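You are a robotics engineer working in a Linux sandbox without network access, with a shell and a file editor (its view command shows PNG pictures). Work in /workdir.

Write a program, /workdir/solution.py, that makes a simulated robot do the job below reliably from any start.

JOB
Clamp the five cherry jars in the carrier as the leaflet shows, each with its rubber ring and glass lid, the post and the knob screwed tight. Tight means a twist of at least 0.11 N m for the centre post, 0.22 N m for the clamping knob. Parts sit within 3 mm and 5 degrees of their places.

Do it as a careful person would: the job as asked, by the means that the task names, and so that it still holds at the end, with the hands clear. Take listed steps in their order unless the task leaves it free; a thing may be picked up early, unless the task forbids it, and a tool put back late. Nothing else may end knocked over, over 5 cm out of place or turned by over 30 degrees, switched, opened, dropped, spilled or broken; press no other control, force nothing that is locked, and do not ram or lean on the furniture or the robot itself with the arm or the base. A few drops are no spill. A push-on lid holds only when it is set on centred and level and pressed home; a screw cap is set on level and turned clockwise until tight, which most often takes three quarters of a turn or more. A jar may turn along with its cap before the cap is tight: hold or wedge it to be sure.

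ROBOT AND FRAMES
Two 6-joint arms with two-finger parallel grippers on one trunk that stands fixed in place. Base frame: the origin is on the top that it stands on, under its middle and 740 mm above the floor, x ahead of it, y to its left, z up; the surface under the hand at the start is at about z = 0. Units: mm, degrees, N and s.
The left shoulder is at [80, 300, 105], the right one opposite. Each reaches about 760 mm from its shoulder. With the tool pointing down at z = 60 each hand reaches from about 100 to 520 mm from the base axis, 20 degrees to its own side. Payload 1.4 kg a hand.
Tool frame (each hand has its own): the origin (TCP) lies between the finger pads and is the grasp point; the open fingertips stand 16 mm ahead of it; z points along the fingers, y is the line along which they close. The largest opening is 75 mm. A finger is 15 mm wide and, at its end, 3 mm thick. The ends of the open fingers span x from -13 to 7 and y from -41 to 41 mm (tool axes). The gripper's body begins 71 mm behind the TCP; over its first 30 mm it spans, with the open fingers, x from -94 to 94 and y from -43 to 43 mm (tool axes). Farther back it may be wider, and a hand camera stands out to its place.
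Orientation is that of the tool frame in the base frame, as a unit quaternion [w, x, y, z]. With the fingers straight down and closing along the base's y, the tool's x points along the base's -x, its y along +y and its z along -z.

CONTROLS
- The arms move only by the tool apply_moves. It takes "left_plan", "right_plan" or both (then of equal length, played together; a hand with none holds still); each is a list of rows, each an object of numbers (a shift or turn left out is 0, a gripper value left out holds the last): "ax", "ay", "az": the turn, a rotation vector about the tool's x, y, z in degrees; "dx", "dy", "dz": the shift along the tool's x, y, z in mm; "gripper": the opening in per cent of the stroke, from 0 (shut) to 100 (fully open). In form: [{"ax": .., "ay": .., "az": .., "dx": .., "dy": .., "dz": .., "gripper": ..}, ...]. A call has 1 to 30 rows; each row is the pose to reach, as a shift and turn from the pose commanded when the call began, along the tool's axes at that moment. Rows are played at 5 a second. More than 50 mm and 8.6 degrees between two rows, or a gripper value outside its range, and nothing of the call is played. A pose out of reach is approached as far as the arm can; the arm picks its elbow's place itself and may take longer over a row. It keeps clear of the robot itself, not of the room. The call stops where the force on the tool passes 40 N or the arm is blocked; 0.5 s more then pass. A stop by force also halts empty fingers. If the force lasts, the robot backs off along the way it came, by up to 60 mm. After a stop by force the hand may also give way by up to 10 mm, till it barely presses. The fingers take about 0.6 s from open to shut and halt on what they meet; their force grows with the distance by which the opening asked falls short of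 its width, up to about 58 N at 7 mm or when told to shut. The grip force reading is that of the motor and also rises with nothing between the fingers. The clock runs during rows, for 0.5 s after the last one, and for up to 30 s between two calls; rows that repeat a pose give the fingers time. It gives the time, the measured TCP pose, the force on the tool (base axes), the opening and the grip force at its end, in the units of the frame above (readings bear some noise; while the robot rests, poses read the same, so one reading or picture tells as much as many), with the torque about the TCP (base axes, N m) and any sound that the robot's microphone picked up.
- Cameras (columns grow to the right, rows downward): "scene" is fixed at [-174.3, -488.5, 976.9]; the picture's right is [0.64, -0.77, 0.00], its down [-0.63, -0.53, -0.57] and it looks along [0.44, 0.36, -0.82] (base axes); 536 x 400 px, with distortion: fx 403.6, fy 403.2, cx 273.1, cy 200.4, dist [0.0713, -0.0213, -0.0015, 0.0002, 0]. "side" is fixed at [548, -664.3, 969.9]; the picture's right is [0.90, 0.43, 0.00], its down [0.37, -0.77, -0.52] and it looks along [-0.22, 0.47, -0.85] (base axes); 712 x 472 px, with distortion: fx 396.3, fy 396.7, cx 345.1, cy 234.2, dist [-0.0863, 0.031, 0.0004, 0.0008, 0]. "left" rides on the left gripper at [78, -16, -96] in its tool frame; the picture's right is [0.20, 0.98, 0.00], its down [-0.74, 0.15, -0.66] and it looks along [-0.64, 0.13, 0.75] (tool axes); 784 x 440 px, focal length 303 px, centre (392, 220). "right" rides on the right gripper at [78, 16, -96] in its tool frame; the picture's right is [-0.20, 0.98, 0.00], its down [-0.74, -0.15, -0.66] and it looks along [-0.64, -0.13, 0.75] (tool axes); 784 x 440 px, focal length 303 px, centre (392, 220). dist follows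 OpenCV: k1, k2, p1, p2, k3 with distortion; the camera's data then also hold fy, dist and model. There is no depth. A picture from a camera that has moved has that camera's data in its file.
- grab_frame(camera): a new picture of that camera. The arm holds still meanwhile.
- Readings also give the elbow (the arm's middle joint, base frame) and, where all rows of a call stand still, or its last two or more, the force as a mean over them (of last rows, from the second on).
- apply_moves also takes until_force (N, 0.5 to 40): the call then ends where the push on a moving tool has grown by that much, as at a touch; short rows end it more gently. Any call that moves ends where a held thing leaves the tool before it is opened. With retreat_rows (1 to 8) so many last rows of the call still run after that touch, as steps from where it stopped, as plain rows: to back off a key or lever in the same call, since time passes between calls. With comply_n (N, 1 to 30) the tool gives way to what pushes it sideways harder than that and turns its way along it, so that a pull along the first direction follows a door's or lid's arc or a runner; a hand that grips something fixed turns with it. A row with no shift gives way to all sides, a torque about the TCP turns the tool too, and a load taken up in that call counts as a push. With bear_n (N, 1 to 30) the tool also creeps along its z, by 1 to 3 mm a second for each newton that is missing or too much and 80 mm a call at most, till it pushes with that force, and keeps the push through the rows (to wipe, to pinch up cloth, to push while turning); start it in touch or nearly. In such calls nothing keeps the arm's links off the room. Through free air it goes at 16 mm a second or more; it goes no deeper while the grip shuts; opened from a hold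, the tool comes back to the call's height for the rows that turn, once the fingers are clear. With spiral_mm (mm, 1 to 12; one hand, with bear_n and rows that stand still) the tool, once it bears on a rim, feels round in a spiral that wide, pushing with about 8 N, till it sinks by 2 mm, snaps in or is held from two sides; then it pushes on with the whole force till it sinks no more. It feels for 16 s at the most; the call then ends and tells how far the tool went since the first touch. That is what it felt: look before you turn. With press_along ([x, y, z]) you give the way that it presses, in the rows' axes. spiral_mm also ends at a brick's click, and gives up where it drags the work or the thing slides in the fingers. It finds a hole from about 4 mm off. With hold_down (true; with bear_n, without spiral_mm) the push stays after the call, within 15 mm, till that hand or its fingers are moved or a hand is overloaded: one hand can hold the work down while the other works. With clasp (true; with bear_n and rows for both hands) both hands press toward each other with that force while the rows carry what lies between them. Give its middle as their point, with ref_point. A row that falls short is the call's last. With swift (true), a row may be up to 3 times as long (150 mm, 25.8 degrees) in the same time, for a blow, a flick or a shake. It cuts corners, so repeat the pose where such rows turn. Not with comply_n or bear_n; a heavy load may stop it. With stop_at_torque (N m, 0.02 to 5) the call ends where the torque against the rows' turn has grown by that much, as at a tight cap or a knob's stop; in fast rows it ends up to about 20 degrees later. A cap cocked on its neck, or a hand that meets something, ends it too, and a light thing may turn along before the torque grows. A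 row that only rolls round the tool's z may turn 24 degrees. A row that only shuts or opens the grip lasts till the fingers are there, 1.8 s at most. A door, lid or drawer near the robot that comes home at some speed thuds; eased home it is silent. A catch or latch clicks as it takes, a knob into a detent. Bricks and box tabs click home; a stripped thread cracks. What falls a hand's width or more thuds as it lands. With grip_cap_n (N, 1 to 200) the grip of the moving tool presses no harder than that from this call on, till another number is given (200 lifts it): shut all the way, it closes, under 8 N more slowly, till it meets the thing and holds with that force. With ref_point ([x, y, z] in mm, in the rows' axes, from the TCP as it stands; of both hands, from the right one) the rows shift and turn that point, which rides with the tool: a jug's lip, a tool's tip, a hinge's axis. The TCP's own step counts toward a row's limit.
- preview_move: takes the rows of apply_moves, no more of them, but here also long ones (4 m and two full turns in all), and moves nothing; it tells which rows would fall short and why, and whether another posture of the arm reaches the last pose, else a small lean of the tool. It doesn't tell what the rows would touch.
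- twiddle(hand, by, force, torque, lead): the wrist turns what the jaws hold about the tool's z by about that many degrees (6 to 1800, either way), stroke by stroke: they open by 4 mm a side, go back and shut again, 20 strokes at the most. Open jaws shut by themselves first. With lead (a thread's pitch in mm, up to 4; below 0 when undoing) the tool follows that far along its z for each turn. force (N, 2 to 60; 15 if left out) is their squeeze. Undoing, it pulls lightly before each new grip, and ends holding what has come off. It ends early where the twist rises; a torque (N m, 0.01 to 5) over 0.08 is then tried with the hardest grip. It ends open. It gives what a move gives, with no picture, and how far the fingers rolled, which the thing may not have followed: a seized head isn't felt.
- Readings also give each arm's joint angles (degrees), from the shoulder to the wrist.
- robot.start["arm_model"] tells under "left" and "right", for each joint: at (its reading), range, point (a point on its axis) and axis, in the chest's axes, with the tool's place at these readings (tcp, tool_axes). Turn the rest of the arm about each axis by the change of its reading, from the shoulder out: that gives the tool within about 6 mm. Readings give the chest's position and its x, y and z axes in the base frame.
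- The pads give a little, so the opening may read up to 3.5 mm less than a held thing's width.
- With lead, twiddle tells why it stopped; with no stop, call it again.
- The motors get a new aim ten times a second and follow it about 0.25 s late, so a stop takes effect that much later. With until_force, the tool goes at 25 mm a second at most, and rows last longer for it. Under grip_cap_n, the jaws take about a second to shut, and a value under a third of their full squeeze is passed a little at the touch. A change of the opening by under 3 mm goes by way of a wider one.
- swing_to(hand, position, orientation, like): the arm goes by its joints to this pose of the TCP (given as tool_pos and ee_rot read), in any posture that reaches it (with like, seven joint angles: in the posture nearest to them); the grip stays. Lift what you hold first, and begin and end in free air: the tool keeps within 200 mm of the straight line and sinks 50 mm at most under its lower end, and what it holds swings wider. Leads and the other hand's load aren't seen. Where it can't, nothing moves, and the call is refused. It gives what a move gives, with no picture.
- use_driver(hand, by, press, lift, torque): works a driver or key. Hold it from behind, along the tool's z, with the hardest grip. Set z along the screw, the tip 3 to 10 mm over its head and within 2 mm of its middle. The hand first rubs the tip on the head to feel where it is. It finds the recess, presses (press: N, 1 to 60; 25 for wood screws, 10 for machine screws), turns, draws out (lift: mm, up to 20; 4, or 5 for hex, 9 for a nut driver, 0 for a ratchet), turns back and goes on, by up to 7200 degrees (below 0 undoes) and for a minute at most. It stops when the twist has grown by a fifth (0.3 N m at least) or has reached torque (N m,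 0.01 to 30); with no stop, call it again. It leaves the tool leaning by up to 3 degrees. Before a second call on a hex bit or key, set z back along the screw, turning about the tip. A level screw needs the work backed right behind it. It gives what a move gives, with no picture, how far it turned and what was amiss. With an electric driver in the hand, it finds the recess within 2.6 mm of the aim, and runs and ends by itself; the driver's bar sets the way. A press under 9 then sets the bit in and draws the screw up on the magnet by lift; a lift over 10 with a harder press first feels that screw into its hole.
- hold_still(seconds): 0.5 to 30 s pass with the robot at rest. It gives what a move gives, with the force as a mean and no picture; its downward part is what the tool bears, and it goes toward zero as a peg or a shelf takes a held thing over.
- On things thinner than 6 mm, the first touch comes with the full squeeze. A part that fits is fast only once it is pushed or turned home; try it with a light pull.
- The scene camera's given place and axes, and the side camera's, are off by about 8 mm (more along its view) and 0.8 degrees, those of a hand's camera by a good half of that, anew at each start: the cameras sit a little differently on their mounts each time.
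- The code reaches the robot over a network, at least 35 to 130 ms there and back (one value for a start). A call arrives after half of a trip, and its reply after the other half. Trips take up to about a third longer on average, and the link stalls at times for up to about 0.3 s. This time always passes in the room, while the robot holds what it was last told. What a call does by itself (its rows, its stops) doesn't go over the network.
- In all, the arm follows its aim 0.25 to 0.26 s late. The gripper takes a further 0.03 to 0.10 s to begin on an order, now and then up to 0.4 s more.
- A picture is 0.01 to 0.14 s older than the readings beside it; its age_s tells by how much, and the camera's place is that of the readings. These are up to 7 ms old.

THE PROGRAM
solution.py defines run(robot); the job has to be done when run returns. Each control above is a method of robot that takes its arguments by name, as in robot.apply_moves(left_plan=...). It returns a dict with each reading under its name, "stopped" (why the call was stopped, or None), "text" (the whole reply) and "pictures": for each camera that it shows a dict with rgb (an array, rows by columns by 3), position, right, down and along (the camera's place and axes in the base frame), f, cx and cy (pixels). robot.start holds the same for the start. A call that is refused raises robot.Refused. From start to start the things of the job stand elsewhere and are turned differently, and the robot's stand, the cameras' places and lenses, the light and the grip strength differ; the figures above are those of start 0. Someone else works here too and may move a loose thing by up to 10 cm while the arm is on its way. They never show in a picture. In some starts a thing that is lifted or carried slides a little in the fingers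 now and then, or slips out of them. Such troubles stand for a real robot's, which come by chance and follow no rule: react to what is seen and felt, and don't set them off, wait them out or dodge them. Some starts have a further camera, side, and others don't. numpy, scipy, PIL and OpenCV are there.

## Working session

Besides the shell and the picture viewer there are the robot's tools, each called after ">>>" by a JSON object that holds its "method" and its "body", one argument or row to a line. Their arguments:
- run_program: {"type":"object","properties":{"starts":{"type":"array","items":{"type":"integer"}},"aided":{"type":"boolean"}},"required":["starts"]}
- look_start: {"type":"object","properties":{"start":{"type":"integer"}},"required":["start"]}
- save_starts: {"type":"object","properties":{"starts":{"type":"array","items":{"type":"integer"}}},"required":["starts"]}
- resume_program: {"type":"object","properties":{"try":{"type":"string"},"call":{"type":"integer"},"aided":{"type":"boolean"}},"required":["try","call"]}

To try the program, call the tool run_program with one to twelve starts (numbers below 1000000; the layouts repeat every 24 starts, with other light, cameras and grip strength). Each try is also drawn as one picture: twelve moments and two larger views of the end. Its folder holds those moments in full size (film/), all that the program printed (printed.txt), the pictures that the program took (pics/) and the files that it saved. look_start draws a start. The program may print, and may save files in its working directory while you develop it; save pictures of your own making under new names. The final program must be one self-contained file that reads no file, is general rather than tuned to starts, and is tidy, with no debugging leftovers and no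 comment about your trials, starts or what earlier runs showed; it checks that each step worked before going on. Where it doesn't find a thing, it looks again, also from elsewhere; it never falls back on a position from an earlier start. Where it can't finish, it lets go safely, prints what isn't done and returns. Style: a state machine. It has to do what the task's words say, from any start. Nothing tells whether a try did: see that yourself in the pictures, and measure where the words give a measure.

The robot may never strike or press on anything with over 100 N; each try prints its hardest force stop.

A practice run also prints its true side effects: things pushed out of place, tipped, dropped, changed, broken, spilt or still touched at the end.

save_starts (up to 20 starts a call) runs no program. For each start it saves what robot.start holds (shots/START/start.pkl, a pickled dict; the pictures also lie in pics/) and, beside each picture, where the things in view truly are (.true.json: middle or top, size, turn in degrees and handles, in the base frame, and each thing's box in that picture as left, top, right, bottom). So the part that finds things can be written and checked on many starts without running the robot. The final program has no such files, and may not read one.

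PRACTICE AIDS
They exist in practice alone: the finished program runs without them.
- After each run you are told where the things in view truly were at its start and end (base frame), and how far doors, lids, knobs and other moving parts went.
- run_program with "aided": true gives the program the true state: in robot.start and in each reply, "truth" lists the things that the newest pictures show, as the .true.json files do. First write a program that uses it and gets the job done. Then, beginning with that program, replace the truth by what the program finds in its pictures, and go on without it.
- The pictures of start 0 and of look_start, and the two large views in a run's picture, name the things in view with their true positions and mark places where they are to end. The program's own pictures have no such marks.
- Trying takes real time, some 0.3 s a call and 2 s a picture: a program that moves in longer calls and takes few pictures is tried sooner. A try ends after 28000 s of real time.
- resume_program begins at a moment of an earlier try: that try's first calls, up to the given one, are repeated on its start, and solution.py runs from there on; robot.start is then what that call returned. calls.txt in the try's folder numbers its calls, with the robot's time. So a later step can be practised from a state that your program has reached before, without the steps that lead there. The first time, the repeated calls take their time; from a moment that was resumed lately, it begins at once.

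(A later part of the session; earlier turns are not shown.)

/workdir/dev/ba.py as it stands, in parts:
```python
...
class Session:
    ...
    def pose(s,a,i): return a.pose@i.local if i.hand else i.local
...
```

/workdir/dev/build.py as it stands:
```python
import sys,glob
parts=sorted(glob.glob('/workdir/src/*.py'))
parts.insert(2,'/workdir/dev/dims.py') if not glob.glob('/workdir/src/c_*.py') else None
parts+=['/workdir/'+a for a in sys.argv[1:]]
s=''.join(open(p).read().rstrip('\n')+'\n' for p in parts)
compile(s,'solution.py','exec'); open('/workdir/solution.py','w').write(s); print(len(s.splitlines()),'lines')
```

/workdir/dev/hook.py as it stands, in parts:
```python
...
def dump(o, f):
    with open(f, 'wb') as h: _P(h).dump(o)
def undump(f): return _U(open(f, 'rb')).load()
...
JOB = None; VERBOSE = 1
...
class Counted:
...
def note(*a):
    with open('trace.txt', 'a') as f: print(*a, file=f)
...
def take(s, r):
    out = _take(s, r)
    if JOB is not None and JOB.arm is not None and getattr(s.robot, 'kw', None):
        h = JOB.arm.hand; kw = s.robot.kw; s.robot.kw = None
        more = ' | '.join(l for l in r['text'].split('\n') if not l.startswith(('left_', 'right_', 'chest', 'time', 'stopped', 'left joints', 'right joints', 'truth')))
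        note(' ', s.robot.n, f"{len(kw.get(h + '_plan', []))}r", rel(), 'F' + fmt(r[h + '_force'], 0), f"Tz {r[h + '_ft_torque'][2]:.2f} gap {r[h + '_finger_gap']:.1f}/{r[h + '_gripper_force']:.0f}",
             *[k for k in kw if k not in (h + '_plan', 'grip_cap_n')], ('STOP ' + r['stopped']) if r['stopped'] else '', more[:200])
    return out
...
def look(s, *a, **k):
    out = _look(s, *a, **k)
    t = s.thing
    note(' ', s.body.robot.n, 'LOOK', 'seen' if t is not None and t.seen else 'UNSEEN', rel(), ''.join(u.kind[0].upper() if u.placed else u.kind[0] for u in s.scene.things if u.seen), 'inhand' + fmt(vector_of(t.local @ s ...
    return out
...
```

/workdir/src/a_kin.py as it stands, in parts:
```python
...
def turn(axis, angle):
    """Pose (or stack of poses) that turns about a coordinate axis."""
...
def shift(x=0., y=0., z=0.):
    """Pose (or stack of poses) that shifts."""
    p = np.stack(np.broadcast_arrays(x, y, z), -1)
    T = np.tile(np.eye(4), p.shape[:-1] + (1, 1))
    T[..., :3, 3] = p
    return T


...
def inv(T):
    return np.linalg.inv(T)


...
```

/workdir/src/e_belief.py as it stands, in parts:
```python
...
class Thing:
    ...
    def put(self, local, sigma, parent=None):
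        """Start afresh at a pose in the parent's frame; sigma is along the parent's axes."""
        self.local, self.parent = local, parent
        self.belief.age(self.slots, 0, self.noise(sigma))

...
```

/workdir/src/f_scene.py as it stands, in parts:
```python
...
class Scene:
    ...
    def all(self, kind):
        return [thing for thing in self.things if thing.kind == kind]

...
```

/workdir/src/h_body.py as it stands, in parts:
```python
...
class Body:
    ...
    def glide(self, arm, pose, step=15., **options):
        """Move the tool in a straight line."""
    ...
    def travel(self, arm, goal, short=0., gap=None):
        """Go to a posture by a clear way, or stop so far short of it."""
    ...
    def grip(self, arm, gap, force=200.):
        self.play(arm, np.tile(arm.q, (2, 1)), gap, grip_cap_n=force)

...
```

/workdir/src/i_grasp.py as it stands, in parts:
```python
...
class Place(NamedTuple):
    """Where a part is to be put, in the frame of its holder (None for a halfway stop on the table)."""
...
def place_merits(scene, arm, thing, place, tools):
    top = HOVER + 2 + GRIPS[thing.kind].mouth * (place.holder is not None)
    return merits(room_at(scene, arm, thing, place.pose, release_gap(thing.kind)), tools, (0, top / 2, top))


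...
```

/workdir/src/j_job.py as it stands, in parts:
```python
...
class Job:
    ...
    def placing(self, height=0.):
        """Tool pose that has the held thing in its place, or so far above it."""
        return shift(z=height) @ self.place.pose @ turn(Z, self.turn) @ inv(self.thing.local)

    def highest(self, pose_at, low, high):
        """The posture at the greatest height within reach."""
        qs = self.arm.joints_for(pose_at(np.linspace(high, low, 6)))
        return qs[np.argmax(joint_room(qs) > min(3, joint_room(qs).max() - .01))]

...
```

>>> {"method": "run_program", "body": {
  "starts": [0,33],
  "aided": true
}}

```text
start 0: the program ran to its end; ended at 111 s after 68 calls; force stops 0; side effects: none; picture: runs/015_start0/film.png
truly, at the start (base frame, mm): jar carrier middle [302.0, -48.0, 11.0], turned -80.0 degrees; cherry jar middle [366.0, 282.0, 38.0], turned 0.0 degrees; rubber ring middle [513.0, 394.0, 18.0], turned 176.0 degrees; glass lid middle [184.0, -499.0, 7.0], turned 73.0 degrees; cherry jar middle [248.0, 194.0, 38.0], turned 130.0 degrees; rubber ring middle [507.0, 314.0, 18.0], turned 176.0 degrees; glass lid middle [162.0, -372.0, 7.0], turned -24.0 degrees; cherry jar middle [692.0, 243.0, 38.0], turned -174.0 degrees; rubber ring middle [501.0, 234.0, 18.0], turned 176.0 degrees; glass lid middle [648.0, -426.0, 7.0], turned 36.0 degrees; cherry jar middle [180.0, 327.0, 38.0], turned -131.0 degrees; rubber ring middle [496.0, 154.0, 18.0], turned 176.0 degrees; glass lid middle [150.0, -226.0, 7.0], turned 71.0 degrees; cherry jar middle [196.0, 428.0, 38.0], turned 43.0 degrees; rubber ring middle [490.0, 75.0, 18.0], turned 176.0 degrees; glass lid middle [275.0, -353.0, 7.0], turned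 -73.0 degrees
truly, at the end (base frame, mm): jar carrier middle [302.0, -48.0, 11.0], turned -80.0 degrees; cherry jar middle [366.0, 282.0, 38.0], turned 0.0 degrees; rubber ring middle [512.0, 394.0, 26.0], turned -179.0 degrees; glass lid middle [184.0, -499.0, 7.0], turned 73.0 degrees; cherry jar middle [248.0, 194.0, 38.0], turned 130.0 degrees; rubber ring middle [528.0, 308.0, 18.0], turned -170.0 degrees; glass lid middle [162.0, -372.0, 7.0], turned -24.0 degrees; cherry jar middle [692.0, 243.0, 38.0], turned -174.0 degrees; rubber ring middle [543.0, 228.0, 18.0], turned -168.0 degrees; glass lid middle [648.0, -426.0, 7.0], turned 36.0 degrees; cherry jar middle [180.0, 327.0, 38.0], turned -131.0 degrees; rubber ring middle [547.0, 150.0, 18.0], turned -172.0 degrees; glass lid middle [150.0, -226.0, 7.0], turned 71.0 degrees; cherry jar middle [196.0, 428.0, 38.0], turned 43.0 degrees; rubber ring middle [562.0, 71.0, 18.0], turned -175.0 degrees; glass lid middle [275.0, -353.0, 7.0], turned -73.0 degrees

start 33: the program ran to its end; ended at 119 s after 68 calls; force stops 0; side effects: none; picture: runs/015_start33/film.png
truly, at the start (base frame, mm): jar carrier middle [325.0, 50.0, 11.0], turned -90.0 degrees; cherry jar middle [126.0, 168.0, 38.0], turned -33.0 degrees; rubber ring middle [467.0, 485.0, 18.0], turned -175.0 degrees; glass lid middle [288.0, -297.0, 7.0], turned 110.0 degrees; cherry jar middle [145.0, 6.0, 38.0], turned -73.0 degrees; rubber ring middle [474.0, 406.0, 18.0], turned -175.0 degrees; glass lid middle [240.0, -129.0, 7.0], turned -31.0 degrees; cherry jar middle [299.0, 470.0, 38.0], turned 126.0 degrees; rubber ring middle [480.0, 326.0, 18.0], turned -175.0 degrees; glass lid middle [255.0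, -416.0, 7.0], turned -123.0 degrees; cherry jar middle [239.0, 221.0, 38.0], turned 130.0 degrees; rubber ring middle [487.0, 246.0, 18.0], turned -175.0 degrees; glass lid middle [363.0, -190.0, 7.0], turned -112.0 degrees; cherry jar middle [385.0, 255.0, 38.0], turned -19.0 degrees; rubber ring middle [493.0, 166.0, 18.0], turned -175.0 degrees; glass lid middle [530.0, -406.0, 7.0], turned 82.0 degrees
truly, at the end (base frame, mm): jar carrier middle [325.0, 50.0, 11.0], turned -90.0 degrees; cherry jar middle [126.0, 168.0, 38.0], turned -33.0 degrees; rubber ring middle [467.0, 483.0, 18.0], turned -179.0 degrees; glass lid middle [288.0, -297.0, 7.0], turned 110.0 degrees; cherry jar middle [145.0, 6.0, 38.0], turned -73.0 degrees; rubber ring middle [493.0, 402.0, 18.0], turned -162.0 degrees; glass lid middle [240.0, -129.0, 7.0], turned -31.0 degrees; cherry jar middle [299.0, 470.0, 38.0], turned 126.0 degrees; rubber ring middle [519.0, 326.0, 18.0], turned -162.0 degrees; glass lid middle [255.0, -416.0, 7.0], turned -123.0 degrees; cherry jar middle [239.0, 221.0, 38.0], turned 130.0 degrees; rubber ring middle [545.0, 250.0, 18.0], turned -162.0 degrees; glass lid middle [363.0, -190.0, 7.0], turned -112.0 degrees; cherry jar middle [385.0, 255.0, 38.0], turned -19.0 degrees; rubber ring middle [572.0, 174.0, 18.0], turned -162.0 degrees; glass lid middle [530.0, -406.0, 7.0], turned 82.0 degrees
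```

```bash
cd /workdir; cut -c1-170 runs/015_start0/trace.txt | head -32; cut -c1-170 runs/015_start33/trace.txt | head -14;  timeout 100 python dev/show.py 015_start0 0-100r 1 "(150,0,690,440)"
```

```text
0 SURVEY   t=0 cpu=0
44 APPROACH ring left at [519 394 16] pitch 0 -> SPOT[519 394 16] t=76 cpu=16
  45 12r hand[-34.9 36.5 111.2 5.3 -8.3 -16.3] F[-2 -1 -2] Tz -0.02 gap 74.9/0  
  46 LOOK seen hand[-35.0 37.8 112.0 5.7 -8.6 -16.3] rj 
  47 5r hand[-2.0 -0.9 38.6 -0.2 -0.1 0.1] F[0 0 1] Tz -0.01 gap 74.9/0  
  48 LOOK seen hand[-2.2 0.2 39.0 -0.1 -0.3 0.2] rjjrj 
  49 5r hand[0.0 -1.1 9.7 -0.2 0.2 0.0] F[-0 0 1] Tz -0.01 gap 74.9/0  
  50 LOOK seen hand[0.5 -0.6 9.9 -0.2 0.2 0.1] rjjrj 
  51 4r hand[0.9 0.0 -0.1 -0.3 0.3 0.1] F[-2 0 1] Tz -0.02 gap 74.9/0  
  52 LOOK seen hand[0.9 -0.5 -0.1 -0.2 0.3 0.1] rjjrj 
AT RING 52
  53 2r hand[1.0 -0.9 -0.3 -0.3 0.3 0.1] F[-4 -1 0] Tz 0.01 gap 58.0/0  
  54 LOOK seen hand[1.0 -0.6 -0.8 -0.2 0.2 0.1] rjjrj 
  55 2r hand[0.9 -0.9 -1.1 -0.2 0.2 0.1] F[-2 -0 -1] Tz 0.01 gap 56.2/1  
  56 LOOK seen hand[0.8 -0.8 -1.0 -0.2 0.2 0.1] rjjrj 
  57 2r hand[0.7 -0.5 -1.2 -0.2 0.2 0.1] F[2 0 1] Tz -0.03 gap 53.3/1  
  58 LOOK seen hand[0.9 -0.7 -1.2 -0.1 0.2 0.1] rjjrj 
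  59 2r hand[0.8 -0.5 -1.0 -0.0 0.2 -0.1] F[-0 0 0] Tz -0.01 gap 49.7/2  
  60 LOOK seen hand[0.8 -0.5 -0.9 -0.0 0.2 -0.0] rjjj 
  61 2r hand[-1.2 -1.5 -1.1 -0.1 0.1 -2.5] F[-2 -1 0] Tz -0.01 gap 44.3/1 STOP stopped in row 2 (left hand): the held thing left the tool; the commanded pose is now the m
  62 LOOK UNSEEN hand[-0.7 -1.6 -1.4 0.0 0.0 -2.5] jjrj 
  63 2r hand[-0.1 -0.7 -0.9 0.0 -0.1 -2.5] F[-3 -1 -0] Tz 0.03 gap 60.1/0  
  64 LOOK seen hand[1.3 -2.2 -0.8 -0.1 0.0 -2.7] rjjrj 
  65 2r hand[1.3 -2.1 -0.6 -0.1 0.0 -2.7] F[-1 -0 0] Tz 0.00 gap 55.4/0  
  66 LOOK seen hand[1.5 -2.3 -0.4 -0.1 -0.0 -2.7] rjjrj 
  67 4r hand[1.5 -2.7 13.0 -0.1 0.0 -2.7] F[-1 -0 -1] Tz 0.00 gap 55.4/0  
  68 LOOK UNSEEN hand[1.6 -2.3 12.4 -0.1 0.1 -2.7] jjrj 
[{'name': 'jar carrier', 'centre': [302.0, -48.0, 11.0], 'size': [208.0, 208.0, 22.0], 'yaw': -80.0, 'tilt': 0, 'foot_top_z': [0.0, 22.0]}, {'name': 'cherry jar', 'centre
0 SURVEY   t=0 cpu=0
44 APPROACH ring left at [470 486 16] pitch 0 -> SPOT[470 486 16] t=80 cpu=17
  45 12r hand[-42.3 11.4 122.8 9.5 -7.5 -23.3] F[-1 -0 1] Tz 0.02 gap 75.0/0  
  46 LOOK seen hand[-43.0 12.4 123.3 9.7 -7.5 -23.4] rj 
  47 6r hand[1.4 0.6 41.0 -0.1 -0.2 -0.1] F[-1 0 0] Tz -0.02 gap 75.0/0  
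  48 LOOK seen hand[0.8 1.4 41.2 -0.1 -0.3 -0.0] rrj 
  49 5r hand[0.5 -2.1 8.6 -0.3 0.2 0.2] F[1 0 2] Tz -0.03 gap 75.0/0  
  50 LOOK seen hand[0.5 -1.9 8.6 -0.2 0.3 0.2] rrj 
  51 4r hand[0.0 -0.4 -2.1 -0.2 0.1 0.3] F[2 1 -0] Tz 0.00 gap 75.0/0  
  52 LOOK seen hand[0.4 -2.0 -2.8 -0.1 0.3 0.2] rrj 
AT RING 52
  53 2r hand[0.6 -1.5 -2.9 -0.0 0.3 0.1] F[-2 -1 -0] Tz 0.00 gap 58.0/0  
  54 LOOK seen hand[0.9 -1.8 -2.8 -0.0 0.3 -0.1] rrj 
  55 2r hand[1.0 -1.8 -2.8 0.0 0.1 -0.0] F[-0 -0 1] Tz 0.01 gap 56.0/1  
['0046', '0048', '0050', '0052', '0054', '0056', '0058', '0060', '0062', '0064', '0066', '0068']
```

View /workdir/tmp/a.png

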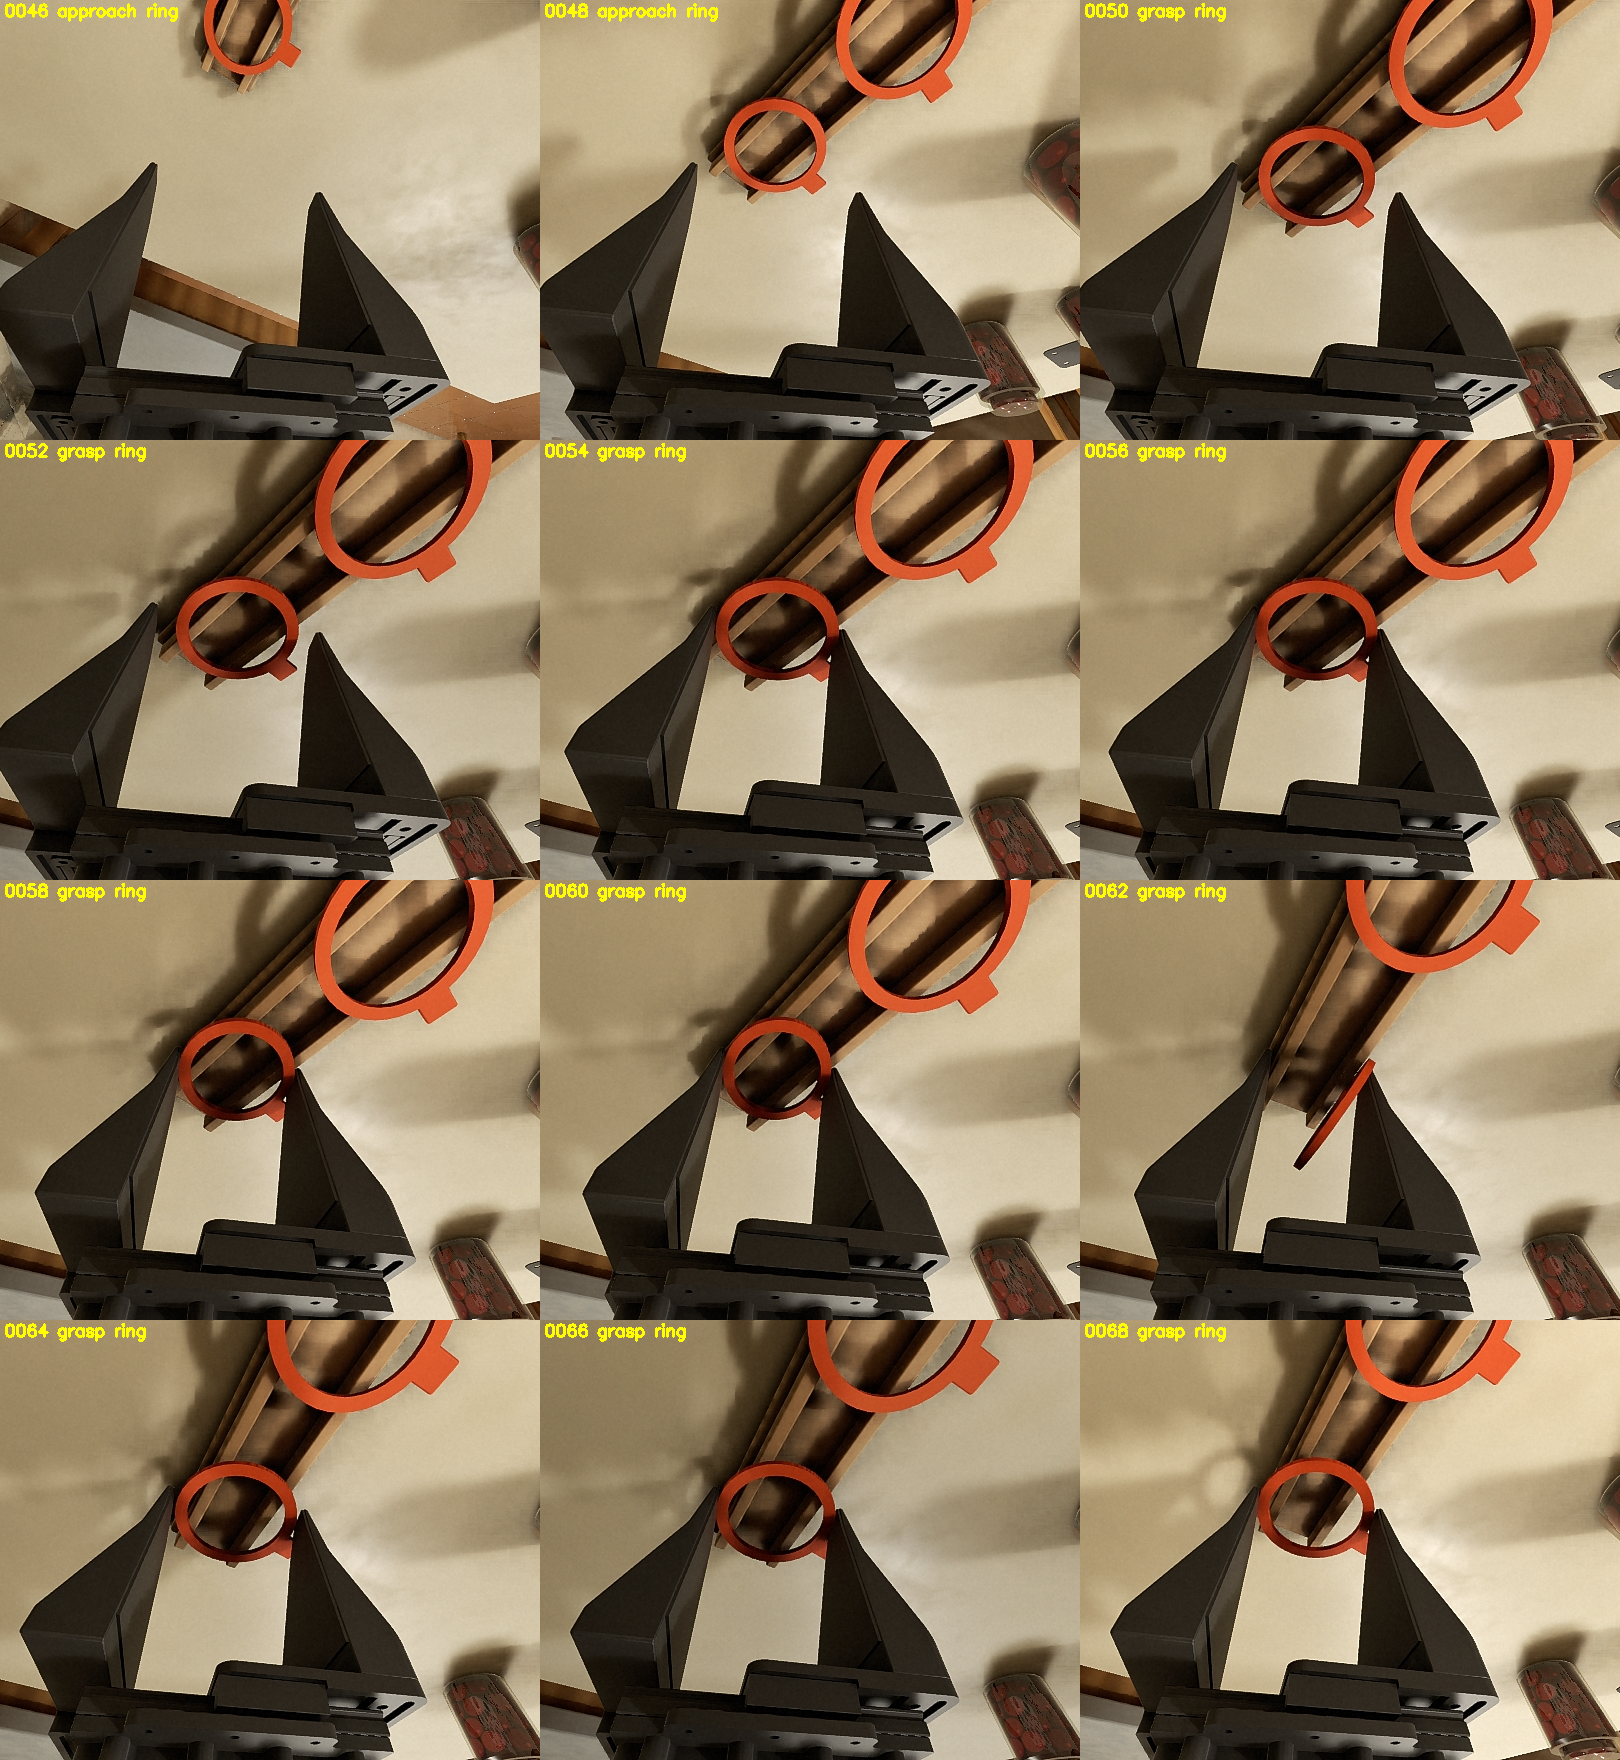

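```bash
cd /workdir; cat > dev/x.py <<'E'
def run(robot):
    global JOB
    start=33 if robot.start['truth'][0]['centre'][1]>0 else 0
    job,n,_=undump(f'/workdir/runs/015_start{start}/ck_atring.pkl'); job.body.robot=Counted(robot,n); job.body.take(robot.start); JOB=job
    sc,b,arm,t=job.scene,job.body,job.arm,job.thing
    try:
        b.grip(arm,56)
        local=inv(arm.pose)@t.pose; local[1,3]*=.2
        t.put(local,[1,.3,1,1,2,3],arm); arm.held=t
        b.glide(arm,shift(z=20)@arm.pose,8); job.look(t)
        best=None
        for jar in sc.all('jar'):
            for yaw in range(0,360,30):
                pl=Place(jar,shift(z=65)@turn(Z,yaw))
                m=place_merits(sc,arm,t,pl,(pl.pose@inv(t.local))[None])[0]
                if best is None or m>best[0]: best=(m,pl)
        job.place=best[1]; job.turn=0; job.statename='carry'; note(best[0],best[1].holder.at)
        for short in (90,0):
            b.travel(arm,job.highest(job.placing,22,35),short); job.look(t)
        for h in (22,14):
            b.glide(arm,job.placing(h),5); job.look(t)
        dump((job,b.robot.n,'seat'),'ck_over.pkl'); note('OVER',b.robot.n)
        for h in (11,7,3):
            b.glide(arm,job.placing(h),3); job.look(t)
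        b.grip(arm,66); t.put(inv(job.place.holder.pose)@t.pose,[1,1,3,3,3,3],job.place.holder); arm.held=None; job.look(t)
        b.glide(arm,shift(z=25)@arm.pose,8); job.look(t)
    except Exception: note(traceback.format_exc())
    pickle.dump(b.robot.log,open('log.pkl','wb'))
E
python dev/build.py dev/hook.py dev/x.py
```

```text
1828 lines
```

>>> {"method": "resume_program", "body": {
  "try": "015_start0",
  "call": 52,
  "aided": true
}}

```text
start 0: the program ran to its end; ended at 133 s after 22 calls; force stops 0; side effects: none; picture: runs/016_start0/film.png
truly, at the start (base frame, mm): jar carrier middle [302.0, -48.0, 11.0], turned -80.0 degrees; cherry jar middle [366.0, 282.0, 38.0], turned 0.0 degrees; rubber ring middle [513.0, 394.0, 18.0], turned 176.0 degrees; glass lid middle [184.0, -499.0, 7.0], turned 73.0 degrees; cherry jar middle [248.0, 194.0, 38.0], turned 130.0 degrees; rubber ring middle [507.0, 314.0, 18.0], turned 176.0 degrees; glass lid middle [162.0, -372.0, 7.0], turned -24.0 degrees; cherry jar middle [692.0, 243.0, 38.0], turned -174.0 degrees; rubber ring middle [501.0, 234.0, 18.0], turned 176.0 degrees; glass lid middle [648.0, -426.0, 7.0], turned 36.0 degrees; cherry jar middle [180.0, 327.0, 38.0], turned -131.0 degrees; rubber ring middle [496.0, 154.0, 18.0], turned 176.0 degrees; glass lid middle [150.0, -226.0, 7.0], turned 71.0 degrees; cherry jar middle [196.0, 428.0, 38.0], turned 43.0 degrees; rubber ring middle [490.0, 75.0, 18.0], turned 176.0 degrees; glass lid middle [275.0, -353.0, 7.0], turned -73.0 degrees
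truly, at the end (base frame, mm): jar carrier middle [302.0, -48.0, 11.0], turned -80.0 degrees; cherry jar middle [363.0, 203.0, 38.0], turned 1.0 degrees; rubber ring middle [514.0, 396.0, 18.0], turned 172.0 degrees; glass lid middle [184.0, -499.0, 7.0], turned 73.0 degrees; cherry jar middle [248.0, 194.0, 38.0], turned 130.0 degrees; rubber ring middle [507.0, 314.0, 18.0], turned 176.0 degrees; glass lid middle [162.0, -372.0, 7.0], turned -24.0 degrees; cherry jar middle [692.0, 243.0, 38.0], turned -174.0 degrees; rubber ring middle [501.0, 234.0, 18.0], turned 176.0 degrees; glass lid middle [648.0, -426.0, 7.0], turned 36.0 degrees; cherry jar middle [180.0, 327.0, 38.0], turned -131.0 degrees; rubber ring middle [496.0, 154.0, 18.0], turned 176.0 degrees; glass lid middle [150.0, -226.0, 7.0], turned 71.0 degrees; cherry jar middle [196.0, 428.0, 38.0], turned 43.0 degrees; rubber ring middle [490.0, 75.0, 18.0], turned 176.0 degrees; glass lid middle [275.0, -353.0, 7.0], turned -73.0 degrees
```

```bash
cd /workdir; cut -c1-190 runs/016_start0/trace.txt | head -32;  timeout 100 python dev/show.py 016_start0 54,56,58,60,62,66 1 "(150,0,690,330)"
```

```text
  53 2r hand[0.9 -0.8 -0.7 -0.3 0.3 0.1] F[-3 -0 -1] Tz 0.01 gap 56.2/1  
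  54 5r rel[-1.4 -0.5 18.8] tilt 0.0 yaw 0 F[-2 -1 -1] Tz 0.02 gap 56.2/0  
  55 LOOK seen rel[-0.8 -2.0 -0.3] tilt 0.5 yaw -4 rjjrj inhand[-2.5 0.1 17.7 0.7 -0.3 4.1]
0.9878606306810432 [367.3 282.8  -0. ]
  56 30r rel[77.1 58.2 99.7] tilt 23.6 yaw 83 F[4 -0 2] Tz 0.01 gap 56.2/0  
  57 5r rel[56.7 43.0 82.7] tilt 18.3 yaw 64 F[1 0 1] Tz 0.00 gap 56.2/0  
  58 LOOK UNSEEN rel[57.2 43.3 82.9] tilt 18.2 yaw 64 rrrjr inhand[-2.5 0.1 17.7 0.7 -0.3 4.1]
  59 15r rel[-1.5 1.3 35.7] tilt 0.1 yaw -0 F[3 -0 -0] Tz 0.04 gap 56.2/0  
  60 LOOK UNSEEN rel[-0.8 1.5 35.2] tilt 0.1 yaw -0 jrrjrj inhand[-2.5 0.1 17.7 0.7 -0.3 4.1]
  61 5r rel[-1.2 -1.0 23.0] tilt 0.3 yaw -0 F[0 0 0] Tz -0.04 gap 56.2/0  
  62 LOOK UNSEEN rel[-1.3 -0.7 23.1] tilt 0.2 yaw -0 jrrjr inhand[-2.5 0.1 17.7 0.7 -0.3 4.1]
  63 4r rel[0.9 -0.6 14.0] tilt 0.2 yaw -0 F[1 0 0] Tz -0.02 gap 56.2/0  
  64 LOOK UNSEEN rel[-37.0 69.8 14.0] tilt 0.1 yaw -0 jrrjrj inhand[-2.5 0.1 17.7 0.7 -0.3 4.1]
OVER 64
  65 30r rel[1.3 0.6 10.4] tilt 0.1 yaw 0 F[-2 1 -1] Tz 0.02 gap 56.2/0  
  66 LOOK UNSEEN rel[2.0 0.1 10.6] tilt 0.2 yaw 0 cjrrrj inhand[-2.5 0.1 17.7 0.7 -0.3 4.1]
  67 4r rel[-0.8 -0.3 6.6] tilt 0.4 yaw 0 F[3 -1 -0] Tz -0.01 gap 56.2/0  
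  68 LOOK UNSEEN rel[-1.1 -0.3 6.3] tilt 0.5 yaw 0 cjrrrj inhand[-2.5 0.1 17.7 0.7 -0.3 4.1]
  69 4r rel[-1.2 0.0 3.1] tilt 0.1 yaw 0 F[2 -2 -0] Tz 0.01 gap 56.2/0  
  70 LOOK UNSEEN rel[-1.2 -0.5 2.7] tilt 0.2 yaw 0 cjrrrj inhand[-2.5 0.1 17.7 0.7 -0.3 4.1]
  71 2r rel[-0.7 -0.7 1.8] tilt 0.1 yaw -0 F[2 0 1] Tz -0.01 gap 65.9/0  
  72 LOOK UNSEEN rel[-0.7 -0.7 1.8] tilt 0.1 yaw -0 cjrrrj 
  73 6r rel[-0.7 -0.7 1.8] tilt 0.1 yaw -0 F[-1 0 -1] Tz 0.02 gap 65.9/0  
  74 LOOK UNSEEN rel[-0.7 -0.7 1.8] tilt 0.1 yaw -0 cjrrjrj 
['0058', '0060', '0062', '0066']
```

View /workdir/tmp/a.png

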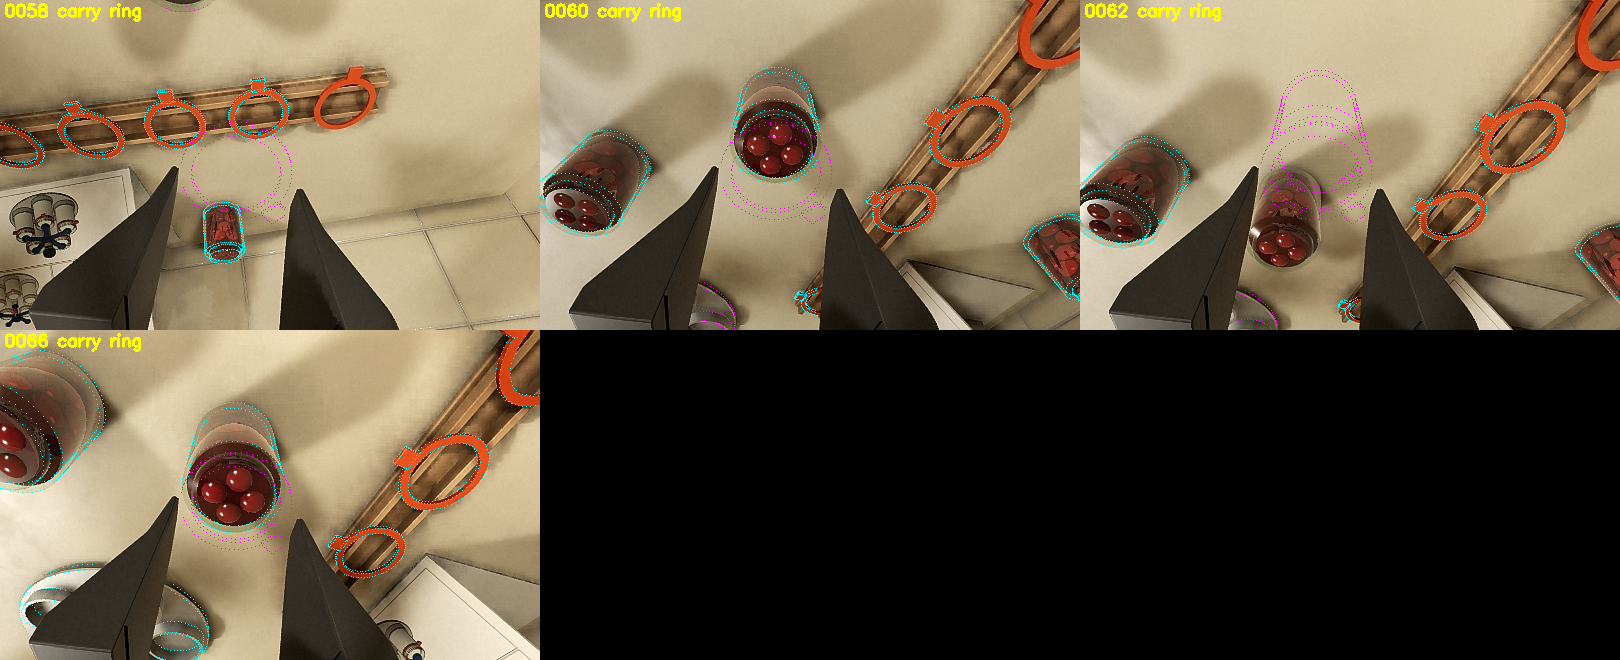

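```bash
cd /workdir; timeout 100 python dev/show.py 016_start0 66,70r 5 "(305,105,470,240)"; cp tmp/a.png tmp/b.png;  timeout 100 python dev/show.py 016_start0 66,70 5 "(305,105,470,240)"; python -c "
import cv2,numpy as np; cv2.imwrite('tmp/a.png',np.vstack([cv2.imread('tmp/b.png'),cv2.imread('tmp/a.png')]))"; python -c "
import cv2,numpy as np; a=cv2.imread('tmp/a.png'); h=a.shape[0]//4; a=np.vstack([np.hstack([a[:h],a[h:2*h]]),np.hstack([a[2*h:3*h],a[3*h:]])]) if a.shape[1]<1000 else a; a=(255*(a/255.)**.6).astype('uint8'); cv2.imwrite('tmp/a.png',a); print(a.shape)"
```

```text
['0066', '0070']
['0066', '0070']
(1350, 1650, 3)
```

View /workdir/tmp/a.png

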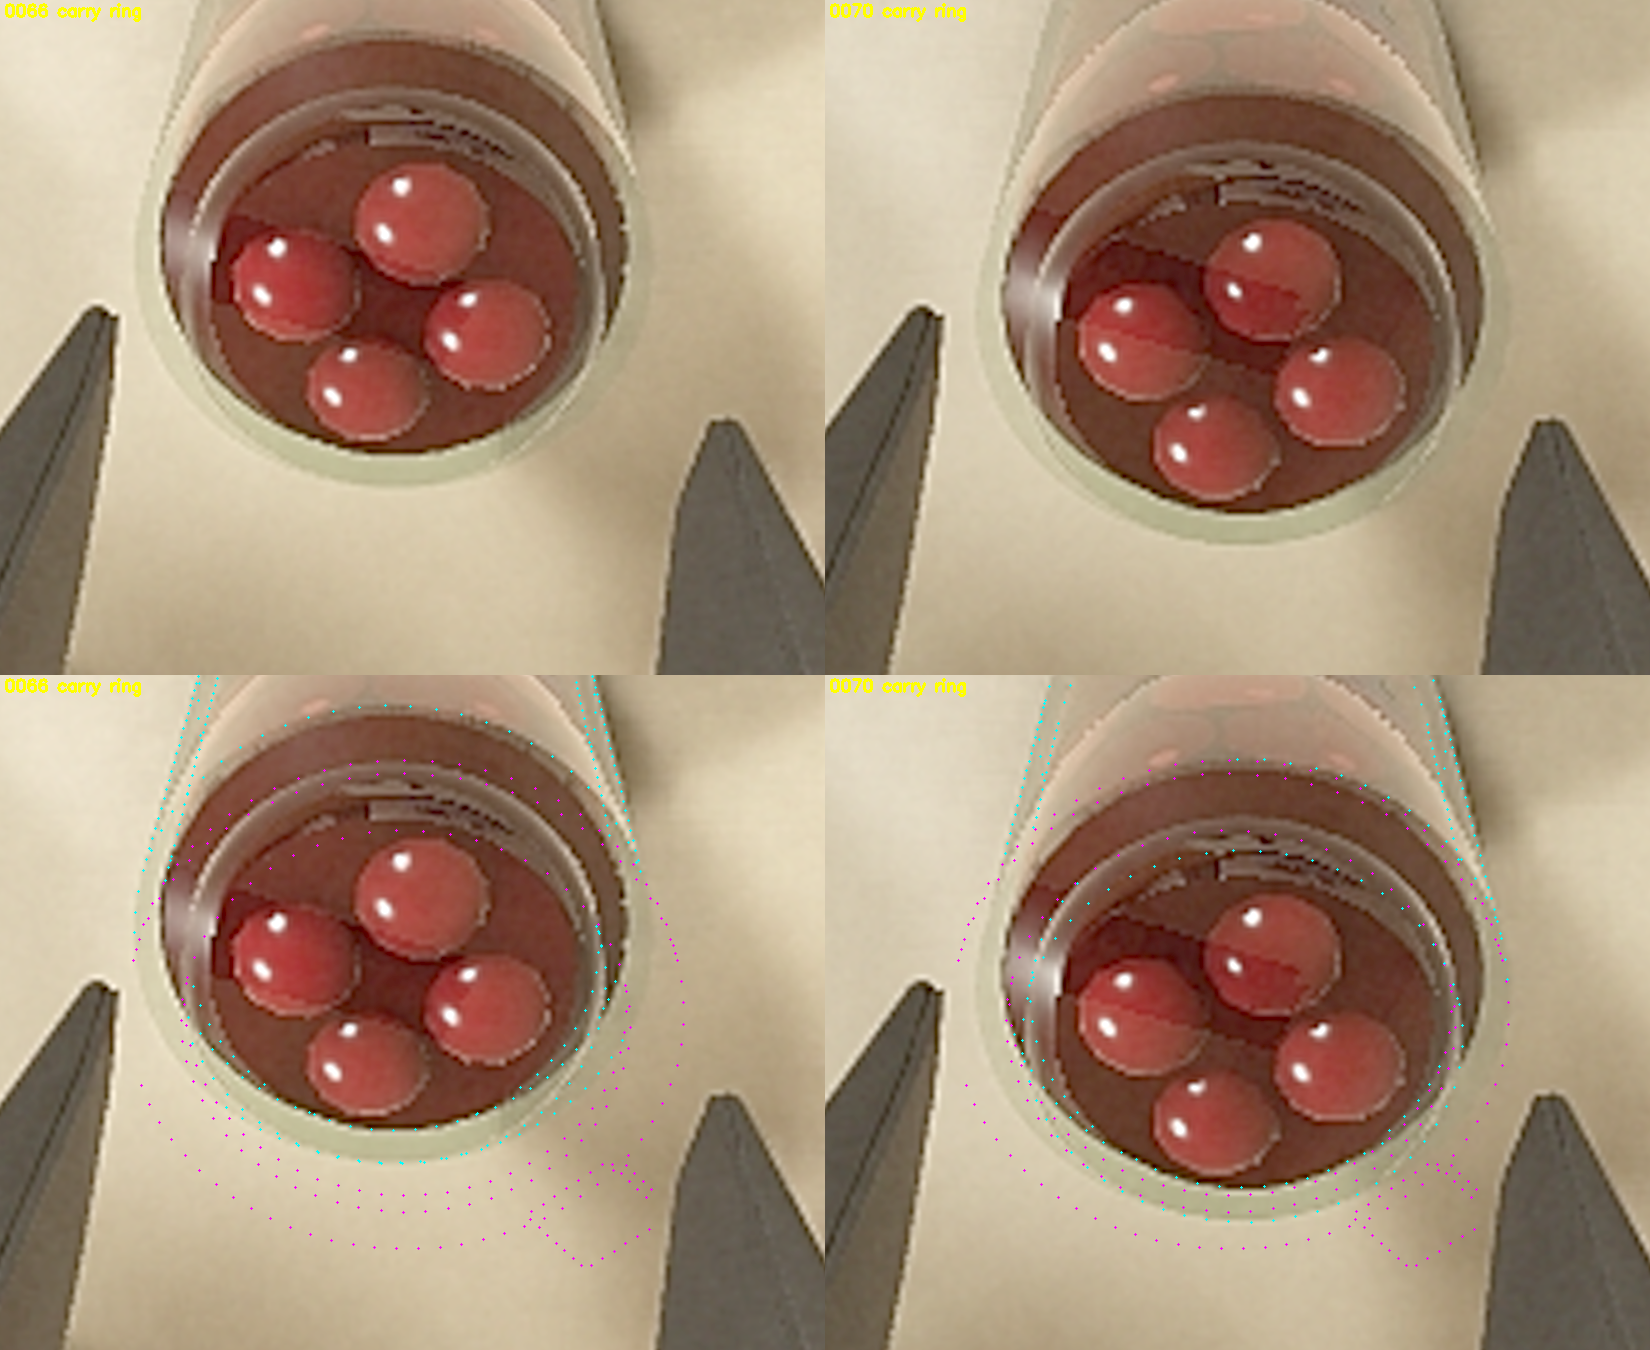

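```bash
cd /workdir; sed -n '9,10p;24,100p' runs/014_start33/trace.txt | cut -c1-110
```

```text
zero5 [0.00 0.00 0.00] [0.00 0.00 0.00 0.00 0.00 0.00] [2.0 -0.1 0.3] 1.6 
zero5 [-0.00 0.00 -0.10] [0.00 0.00 -0.02 0.02 0.00 0.00] [1.7 0.5 1.0] 1.7 
x0.5 [0.00 0.00 0.00] [0.00 0.00 0.00 0.00 0.00 0.00] [-0.7 -0.2 -0.7] 0.8 
x0.5 [0.72 -0.13 0.98] [0.01 -0.07 0.34 -0.16 -0.03 0.01] [3.0 0.4 1.5] 0.9 
x0.5 [0.10 -0.02 -0.00] [0.00 -0.02 0.03 -0.01 0.00 0.00] [3.3 1.0 0.7] 0.8 
x0.5 [-0.07 -0.39 -0.10] [-0.06 -0.02 -0.00 0.02 -0.00 -0.06] [1.4 0.8 0.2] 0.8 
x0.5 [0.71 0.08 -0.42] [0.06 -0.26 0.24 -0.09 0.03 0.06] [2.4 0.0 2.3] 0.9 
x0.5 [0.56 0.42 -0.71] [0.09 -0.09 -0.04 0.13 0.00 0.09] [4.5 0.2 1.0] 0.8 
x0.5 [-0.32 -0.66 -0.10] [-0.11 -0.10 0.09 -0.11 0.03 0.00] [1.6 0.6 -0.4] 0.8 
x0.5 [1.20 -0.21 0.46] [0.02 -0.06 0.23 0.05 -0.06 -0.10] [2.7 0.3 1.4] 0.9 
x-0.5 [0.10 -0.02 -0.00] [0.00 -0.14 0.17 -0.14 0.03 0.12] [2.1 -0.3 0.5] 0.8 
x-0.5 [-0.00 0.00 0.00] [0.00 0.00 0.00 0.00 0.00 0.00] [3.6 0.3 0.2] 0.8 
x-0.5 [-0.26 -0.36 0.20] [-0.07 0.03 0.01 -0.04 -0.00 -0.07] [-1.9 0.1 -0.9] 0.9 
x-0.5 [-1.40 0.25 -0.76] [-0.03 0.23 -0.50 0.17 0.03 -0.03] [-2.1 -0.5 -1.7] 0.8 
x-0.5 [0.00 0.00 0.00] [0.00 0.00 0.00 0.00 0.00 0.00] [-1.6 -0.3 -1.6] 0.8 
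x-0.5 [-1.17 0.91 -0.25] [0.04 0.20 -0.35 0.01 -0.08 0.04] [-2.0 -0.9 -0.9] 0.9 
x-0.5 [0.00 0.00 0.00] [0.00 0.00 0.00 0.00 0.00 0.00] [-3.5 -0.8 -0.6] 0.8 
x-0.5 [-1.14 -0.21 0.33] [-0.10 0.23 -0.24 0.01 -0.00 0.01] [-2.8 -0.7 -0.2] 0.9 
x0.5 [-0.10 0.02 0.00] [-0.00 0.02 -0.03 0.01 -0.00 -0.00] [-2.5 0.7 -0.6] 0.8 
x0.5 [0.00 0.00 0.00] [0.00 0.00 0.00 0.00 0.00 0.00] [-1.9 -0.8 -1.5] 0.8 
x0.5 [1.17 -0.41 0.76] [0.04 -0.04 0.27 0.02 0.05 -0.08] [2.1 1.0 1.7] 0.9 
x0.5 [0.10 -0.02 -0.00] [0.00 -0.02 0.03 -0.01 0.00 0.00] [2.1 1.0 0.5] 0.8 
x0.5 [0.99 -0.06 -0.53] [0.04 -0.22 0.19 0.04 0.00 0.04] [2.7 0.1 0.3] 0.8 
x0.5 [1.17 0.20 0.77] [0.08 -0.14 0.39 -0.14 -0.03 0.08] [2.9 0.3 1.1] 0.9 
x0.5 [0.00 0.00 0.00] [0.00 0.00 0.00 0.00 0.00 0.00] [2.3 0.7 1.1] 0.8 
x0.5 [0.71 -0.52 -0.43] [-0.05 -0.20 0.18 0.02 0.00 0.06] [3.4 0.1 0.8] 0.9 
y0.5 [0.16 0.38 -0.10] [0.08 0.00 -0.03 0.02 0.00 -0.04] [1.0 0.5 0.3] 1.0 
y0.5 [-0.04 0.41 -0.19] [0.06 0.04 -0.10 0.06 0.00 0.06] [3.0 0.5 0.9] 1.0 
y0.5 [0.10 -0.02 -0.00] [0.00 -0.02 0.03 -0.01 0.00 0.00] [1.6 -0.5 0.1] 1.1 
y0.5 [0.61 1.11 0.40] [0.19 -0.05 0.16 -0.11 0.01 0.30] [2.4 -0.1 0.9] 1.0 
y0.5 [0.00 -0.00 0.00] [0.00 0.00 0.00 0.00 0.00 0.00] [2.1 0.0 0.6] 1.0 
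y0.5 [0.07 0.39 0.10] [0.06 0.02 0.00 -0.02 0.00 0.06] [0.9 0.1 0.4] 1.1 
y-0.5 [-0.51 -0.52 -0.39] [-0.12 0.07 -0.18 0.11 -0.00 -0.00] [-0.6 0.0 -1.3] 1.0 
y-0.5 [0.00 0.00 0.00] [0.00 0.00 0.00 0.00 0.00 0.00] [-0.6 0.1 -0.4] 1.1 
y-0.5 [-0.00 0.00 -0.10] [0.00 0.00 -0.02 0.02 0.00 0.00] [-0.1 0.3 -0.8] 1.0 
y-0.5 [-0.28 -1.07 0.29] [-0.19 -0.03 0.11 -0.08 -0.00 -0.07] [1.8 -0.3 1.2] 1.0 
y-0.5 [0.13 0.18 -0.20] [0.03 -0.01 -0.03 0.04 0.00 0.03] [0.6 -0.5 0.0] 1.0 
y-0.5 [0.00 -0.00 0.00] [0.00 0.00 0.00 0.00 0.00 0.00] [0.9 0.8 -0.9] 1.1 
y0.5 [-0.00 0.00 -0.10] [0.00 0.00 -0.02 0.02 0.00 0.00] [0.3 0.1 -0.4] 1.0 
y0.5 [0.14 0.18 0.30] [0.05 -0.01 0.08 -0.07 -0.00 -0.07] [2.5 0.4 0.5] 1.1 
y0.5 [-1.33 0.75 -1.36] [0.08 0.04 -0.42 0.05 0.09 0.08] [-3.3 0.4 -2.0] 1.0 
y0.5 [0.96 0.13 0.67] [0.06 0.02 0.17 0.04 -0.06 -0.06] [0.1 -0.7 -0.2] 1.0 
y0.5 [0.00 0.00 0.00] [0.00 0.00 0.00 0.00 0.00 0.00] [0.3 0.9 0.2] 1.1 
y0.5 [-0.20 0.65 -0.29] [0.10 -0.01 -0.07 -0.03 0.03 0.10] [-1.3 -1.3 -0.1] 1.0 
down [-0.29 0.32 4.92] [0.02 0.18 0.89 -0.96 -0.03 0.02] [-0.1 0.4 0.9] 1.4 
up [-0.52 0.63 -3.78] [0.09 -0.03 -0.85 0.66 0.06 0.09] [-0.4 0.4 -1.0] 1.5 
down [0.86 -1.30 4.96] [-0.21 -0.00 1.19 -0.86 -0.10 0.02] [1.5 1.5 1.4] 1.4 
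up [-0.76 1.09 -4.97] [0.11 0.04 -1.22 0.93 -0.05 -0.01] [-0.2 -0.3 -0.7] 1.4 
down [1.53 -0.42 5.35] [0.10 0.01 1.27 -0.88 0.13 -0.02] [2.1 0.7 0.4] 1.5 
up [-1.18 0.54 -5.77] [-0.04 -0.05 -1.29 0.95 -0.13 -0.04] [0.1 -0.3 -0.9] 1.4 
down [1.12 -0.34 4.76] [0.05 -0.15 1.31 -1.02 0.08 0.05] [1.9 0.0 1.4] 1.4 
up [-0.96 -0.11 -4.18] [-0.12 0.07 -1.07 0.85 -0.08 -0.00] [-0.6 -0.1 -1.5] 1.5 
down [1.02 -0.33 4.77] [0.03 -0.02 1.15 -0.88 0.05 0.03] [1.9 1.6 0.7] 1.4 
up [-0.79 0.99 -5.37] [0.09 0.04 -1.31 1.02 -0.05 -0.02] [-1.0 -1.2 -0.8] 1.5 
down [1.28 -0.79 5.95] [0.00 0.01 1.39 -1.01 0.13 0.12] [2.2 -1.1 1.2] 1.4 
up [-1.35 0.68 -5.66] [-0.03 -0.01 -1.33 0.95 -0.13 -0.03] [-0.2 0.4 -0.7] 1.4 
down1 [1.02 0.18 5.27] [0.12 0.03 1.20 -0.97 0.05 0.00] [2.4 -0.5 0.5] 0.9 
up1 [-0.99 -0.19 -5.08] [-0.12 -0.03 -1.15 0.93 -0.05 -0.00] [-1.9 -0.8 -1.0] 0.8 
down1 [-0.08 -0.74 4.39] [-0.09 0.07 0.92 -0.85 0.08 0.03] [-0.2 -0.1 0.9] 0.8 
up1 [0.09 0.22 -5.00] [0.00 -0.12 -0.99 0.97 -0.08 0.00] [-1.9 -0.7 -1.0] 0.9 
down1 [1.18 -0.67 5.36] [-0.02 0.02 1.25 -0.91 0.02 -0.02] [2.8 0.4 0.9] 0.8 
up1 [0.11 0.73 -4.40] [0.15 -0.15 -0.83 0.76 0.06 0.04] [0.8 0.7 -0.9] 0.9 
down1 [-0.05 0.08 4.30] [-0.00 0.11 0.84 -0.85 -0.03 -0.00] [1.9 0.2 1.4] 0.8 
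up1 [-0.83 0.29 -5.98] [-0.01 -0.12 -1.25 1.01 -0.02 -0.01] [-1.8 -1.1 0.1] 0.8 
down1 [1.00 -0.13 5.97] [0.05 0.10 1.27 -1.01 0.02 0.05] [2.2 0.3 1.2] 0.9 
up1 [-0.99 0.42 -5.07] [-0.00 -0.08 -1.10 0.82 -0.02 -0.00] [-2.1 -1.3 -1.9] 0.8 
down1 [0.62 -0.97 5.17] [-0.10 0.12 1.06 -0.82 0.01 -0.10] [2.2 0.7 1.1] 0.8 
up1 [-0.64 0.15 -5.28] [-0.05 -0.08 -1.13 0.96 -0.05 0.07] [-1.9 0.4 -1.3] 0.9 
```

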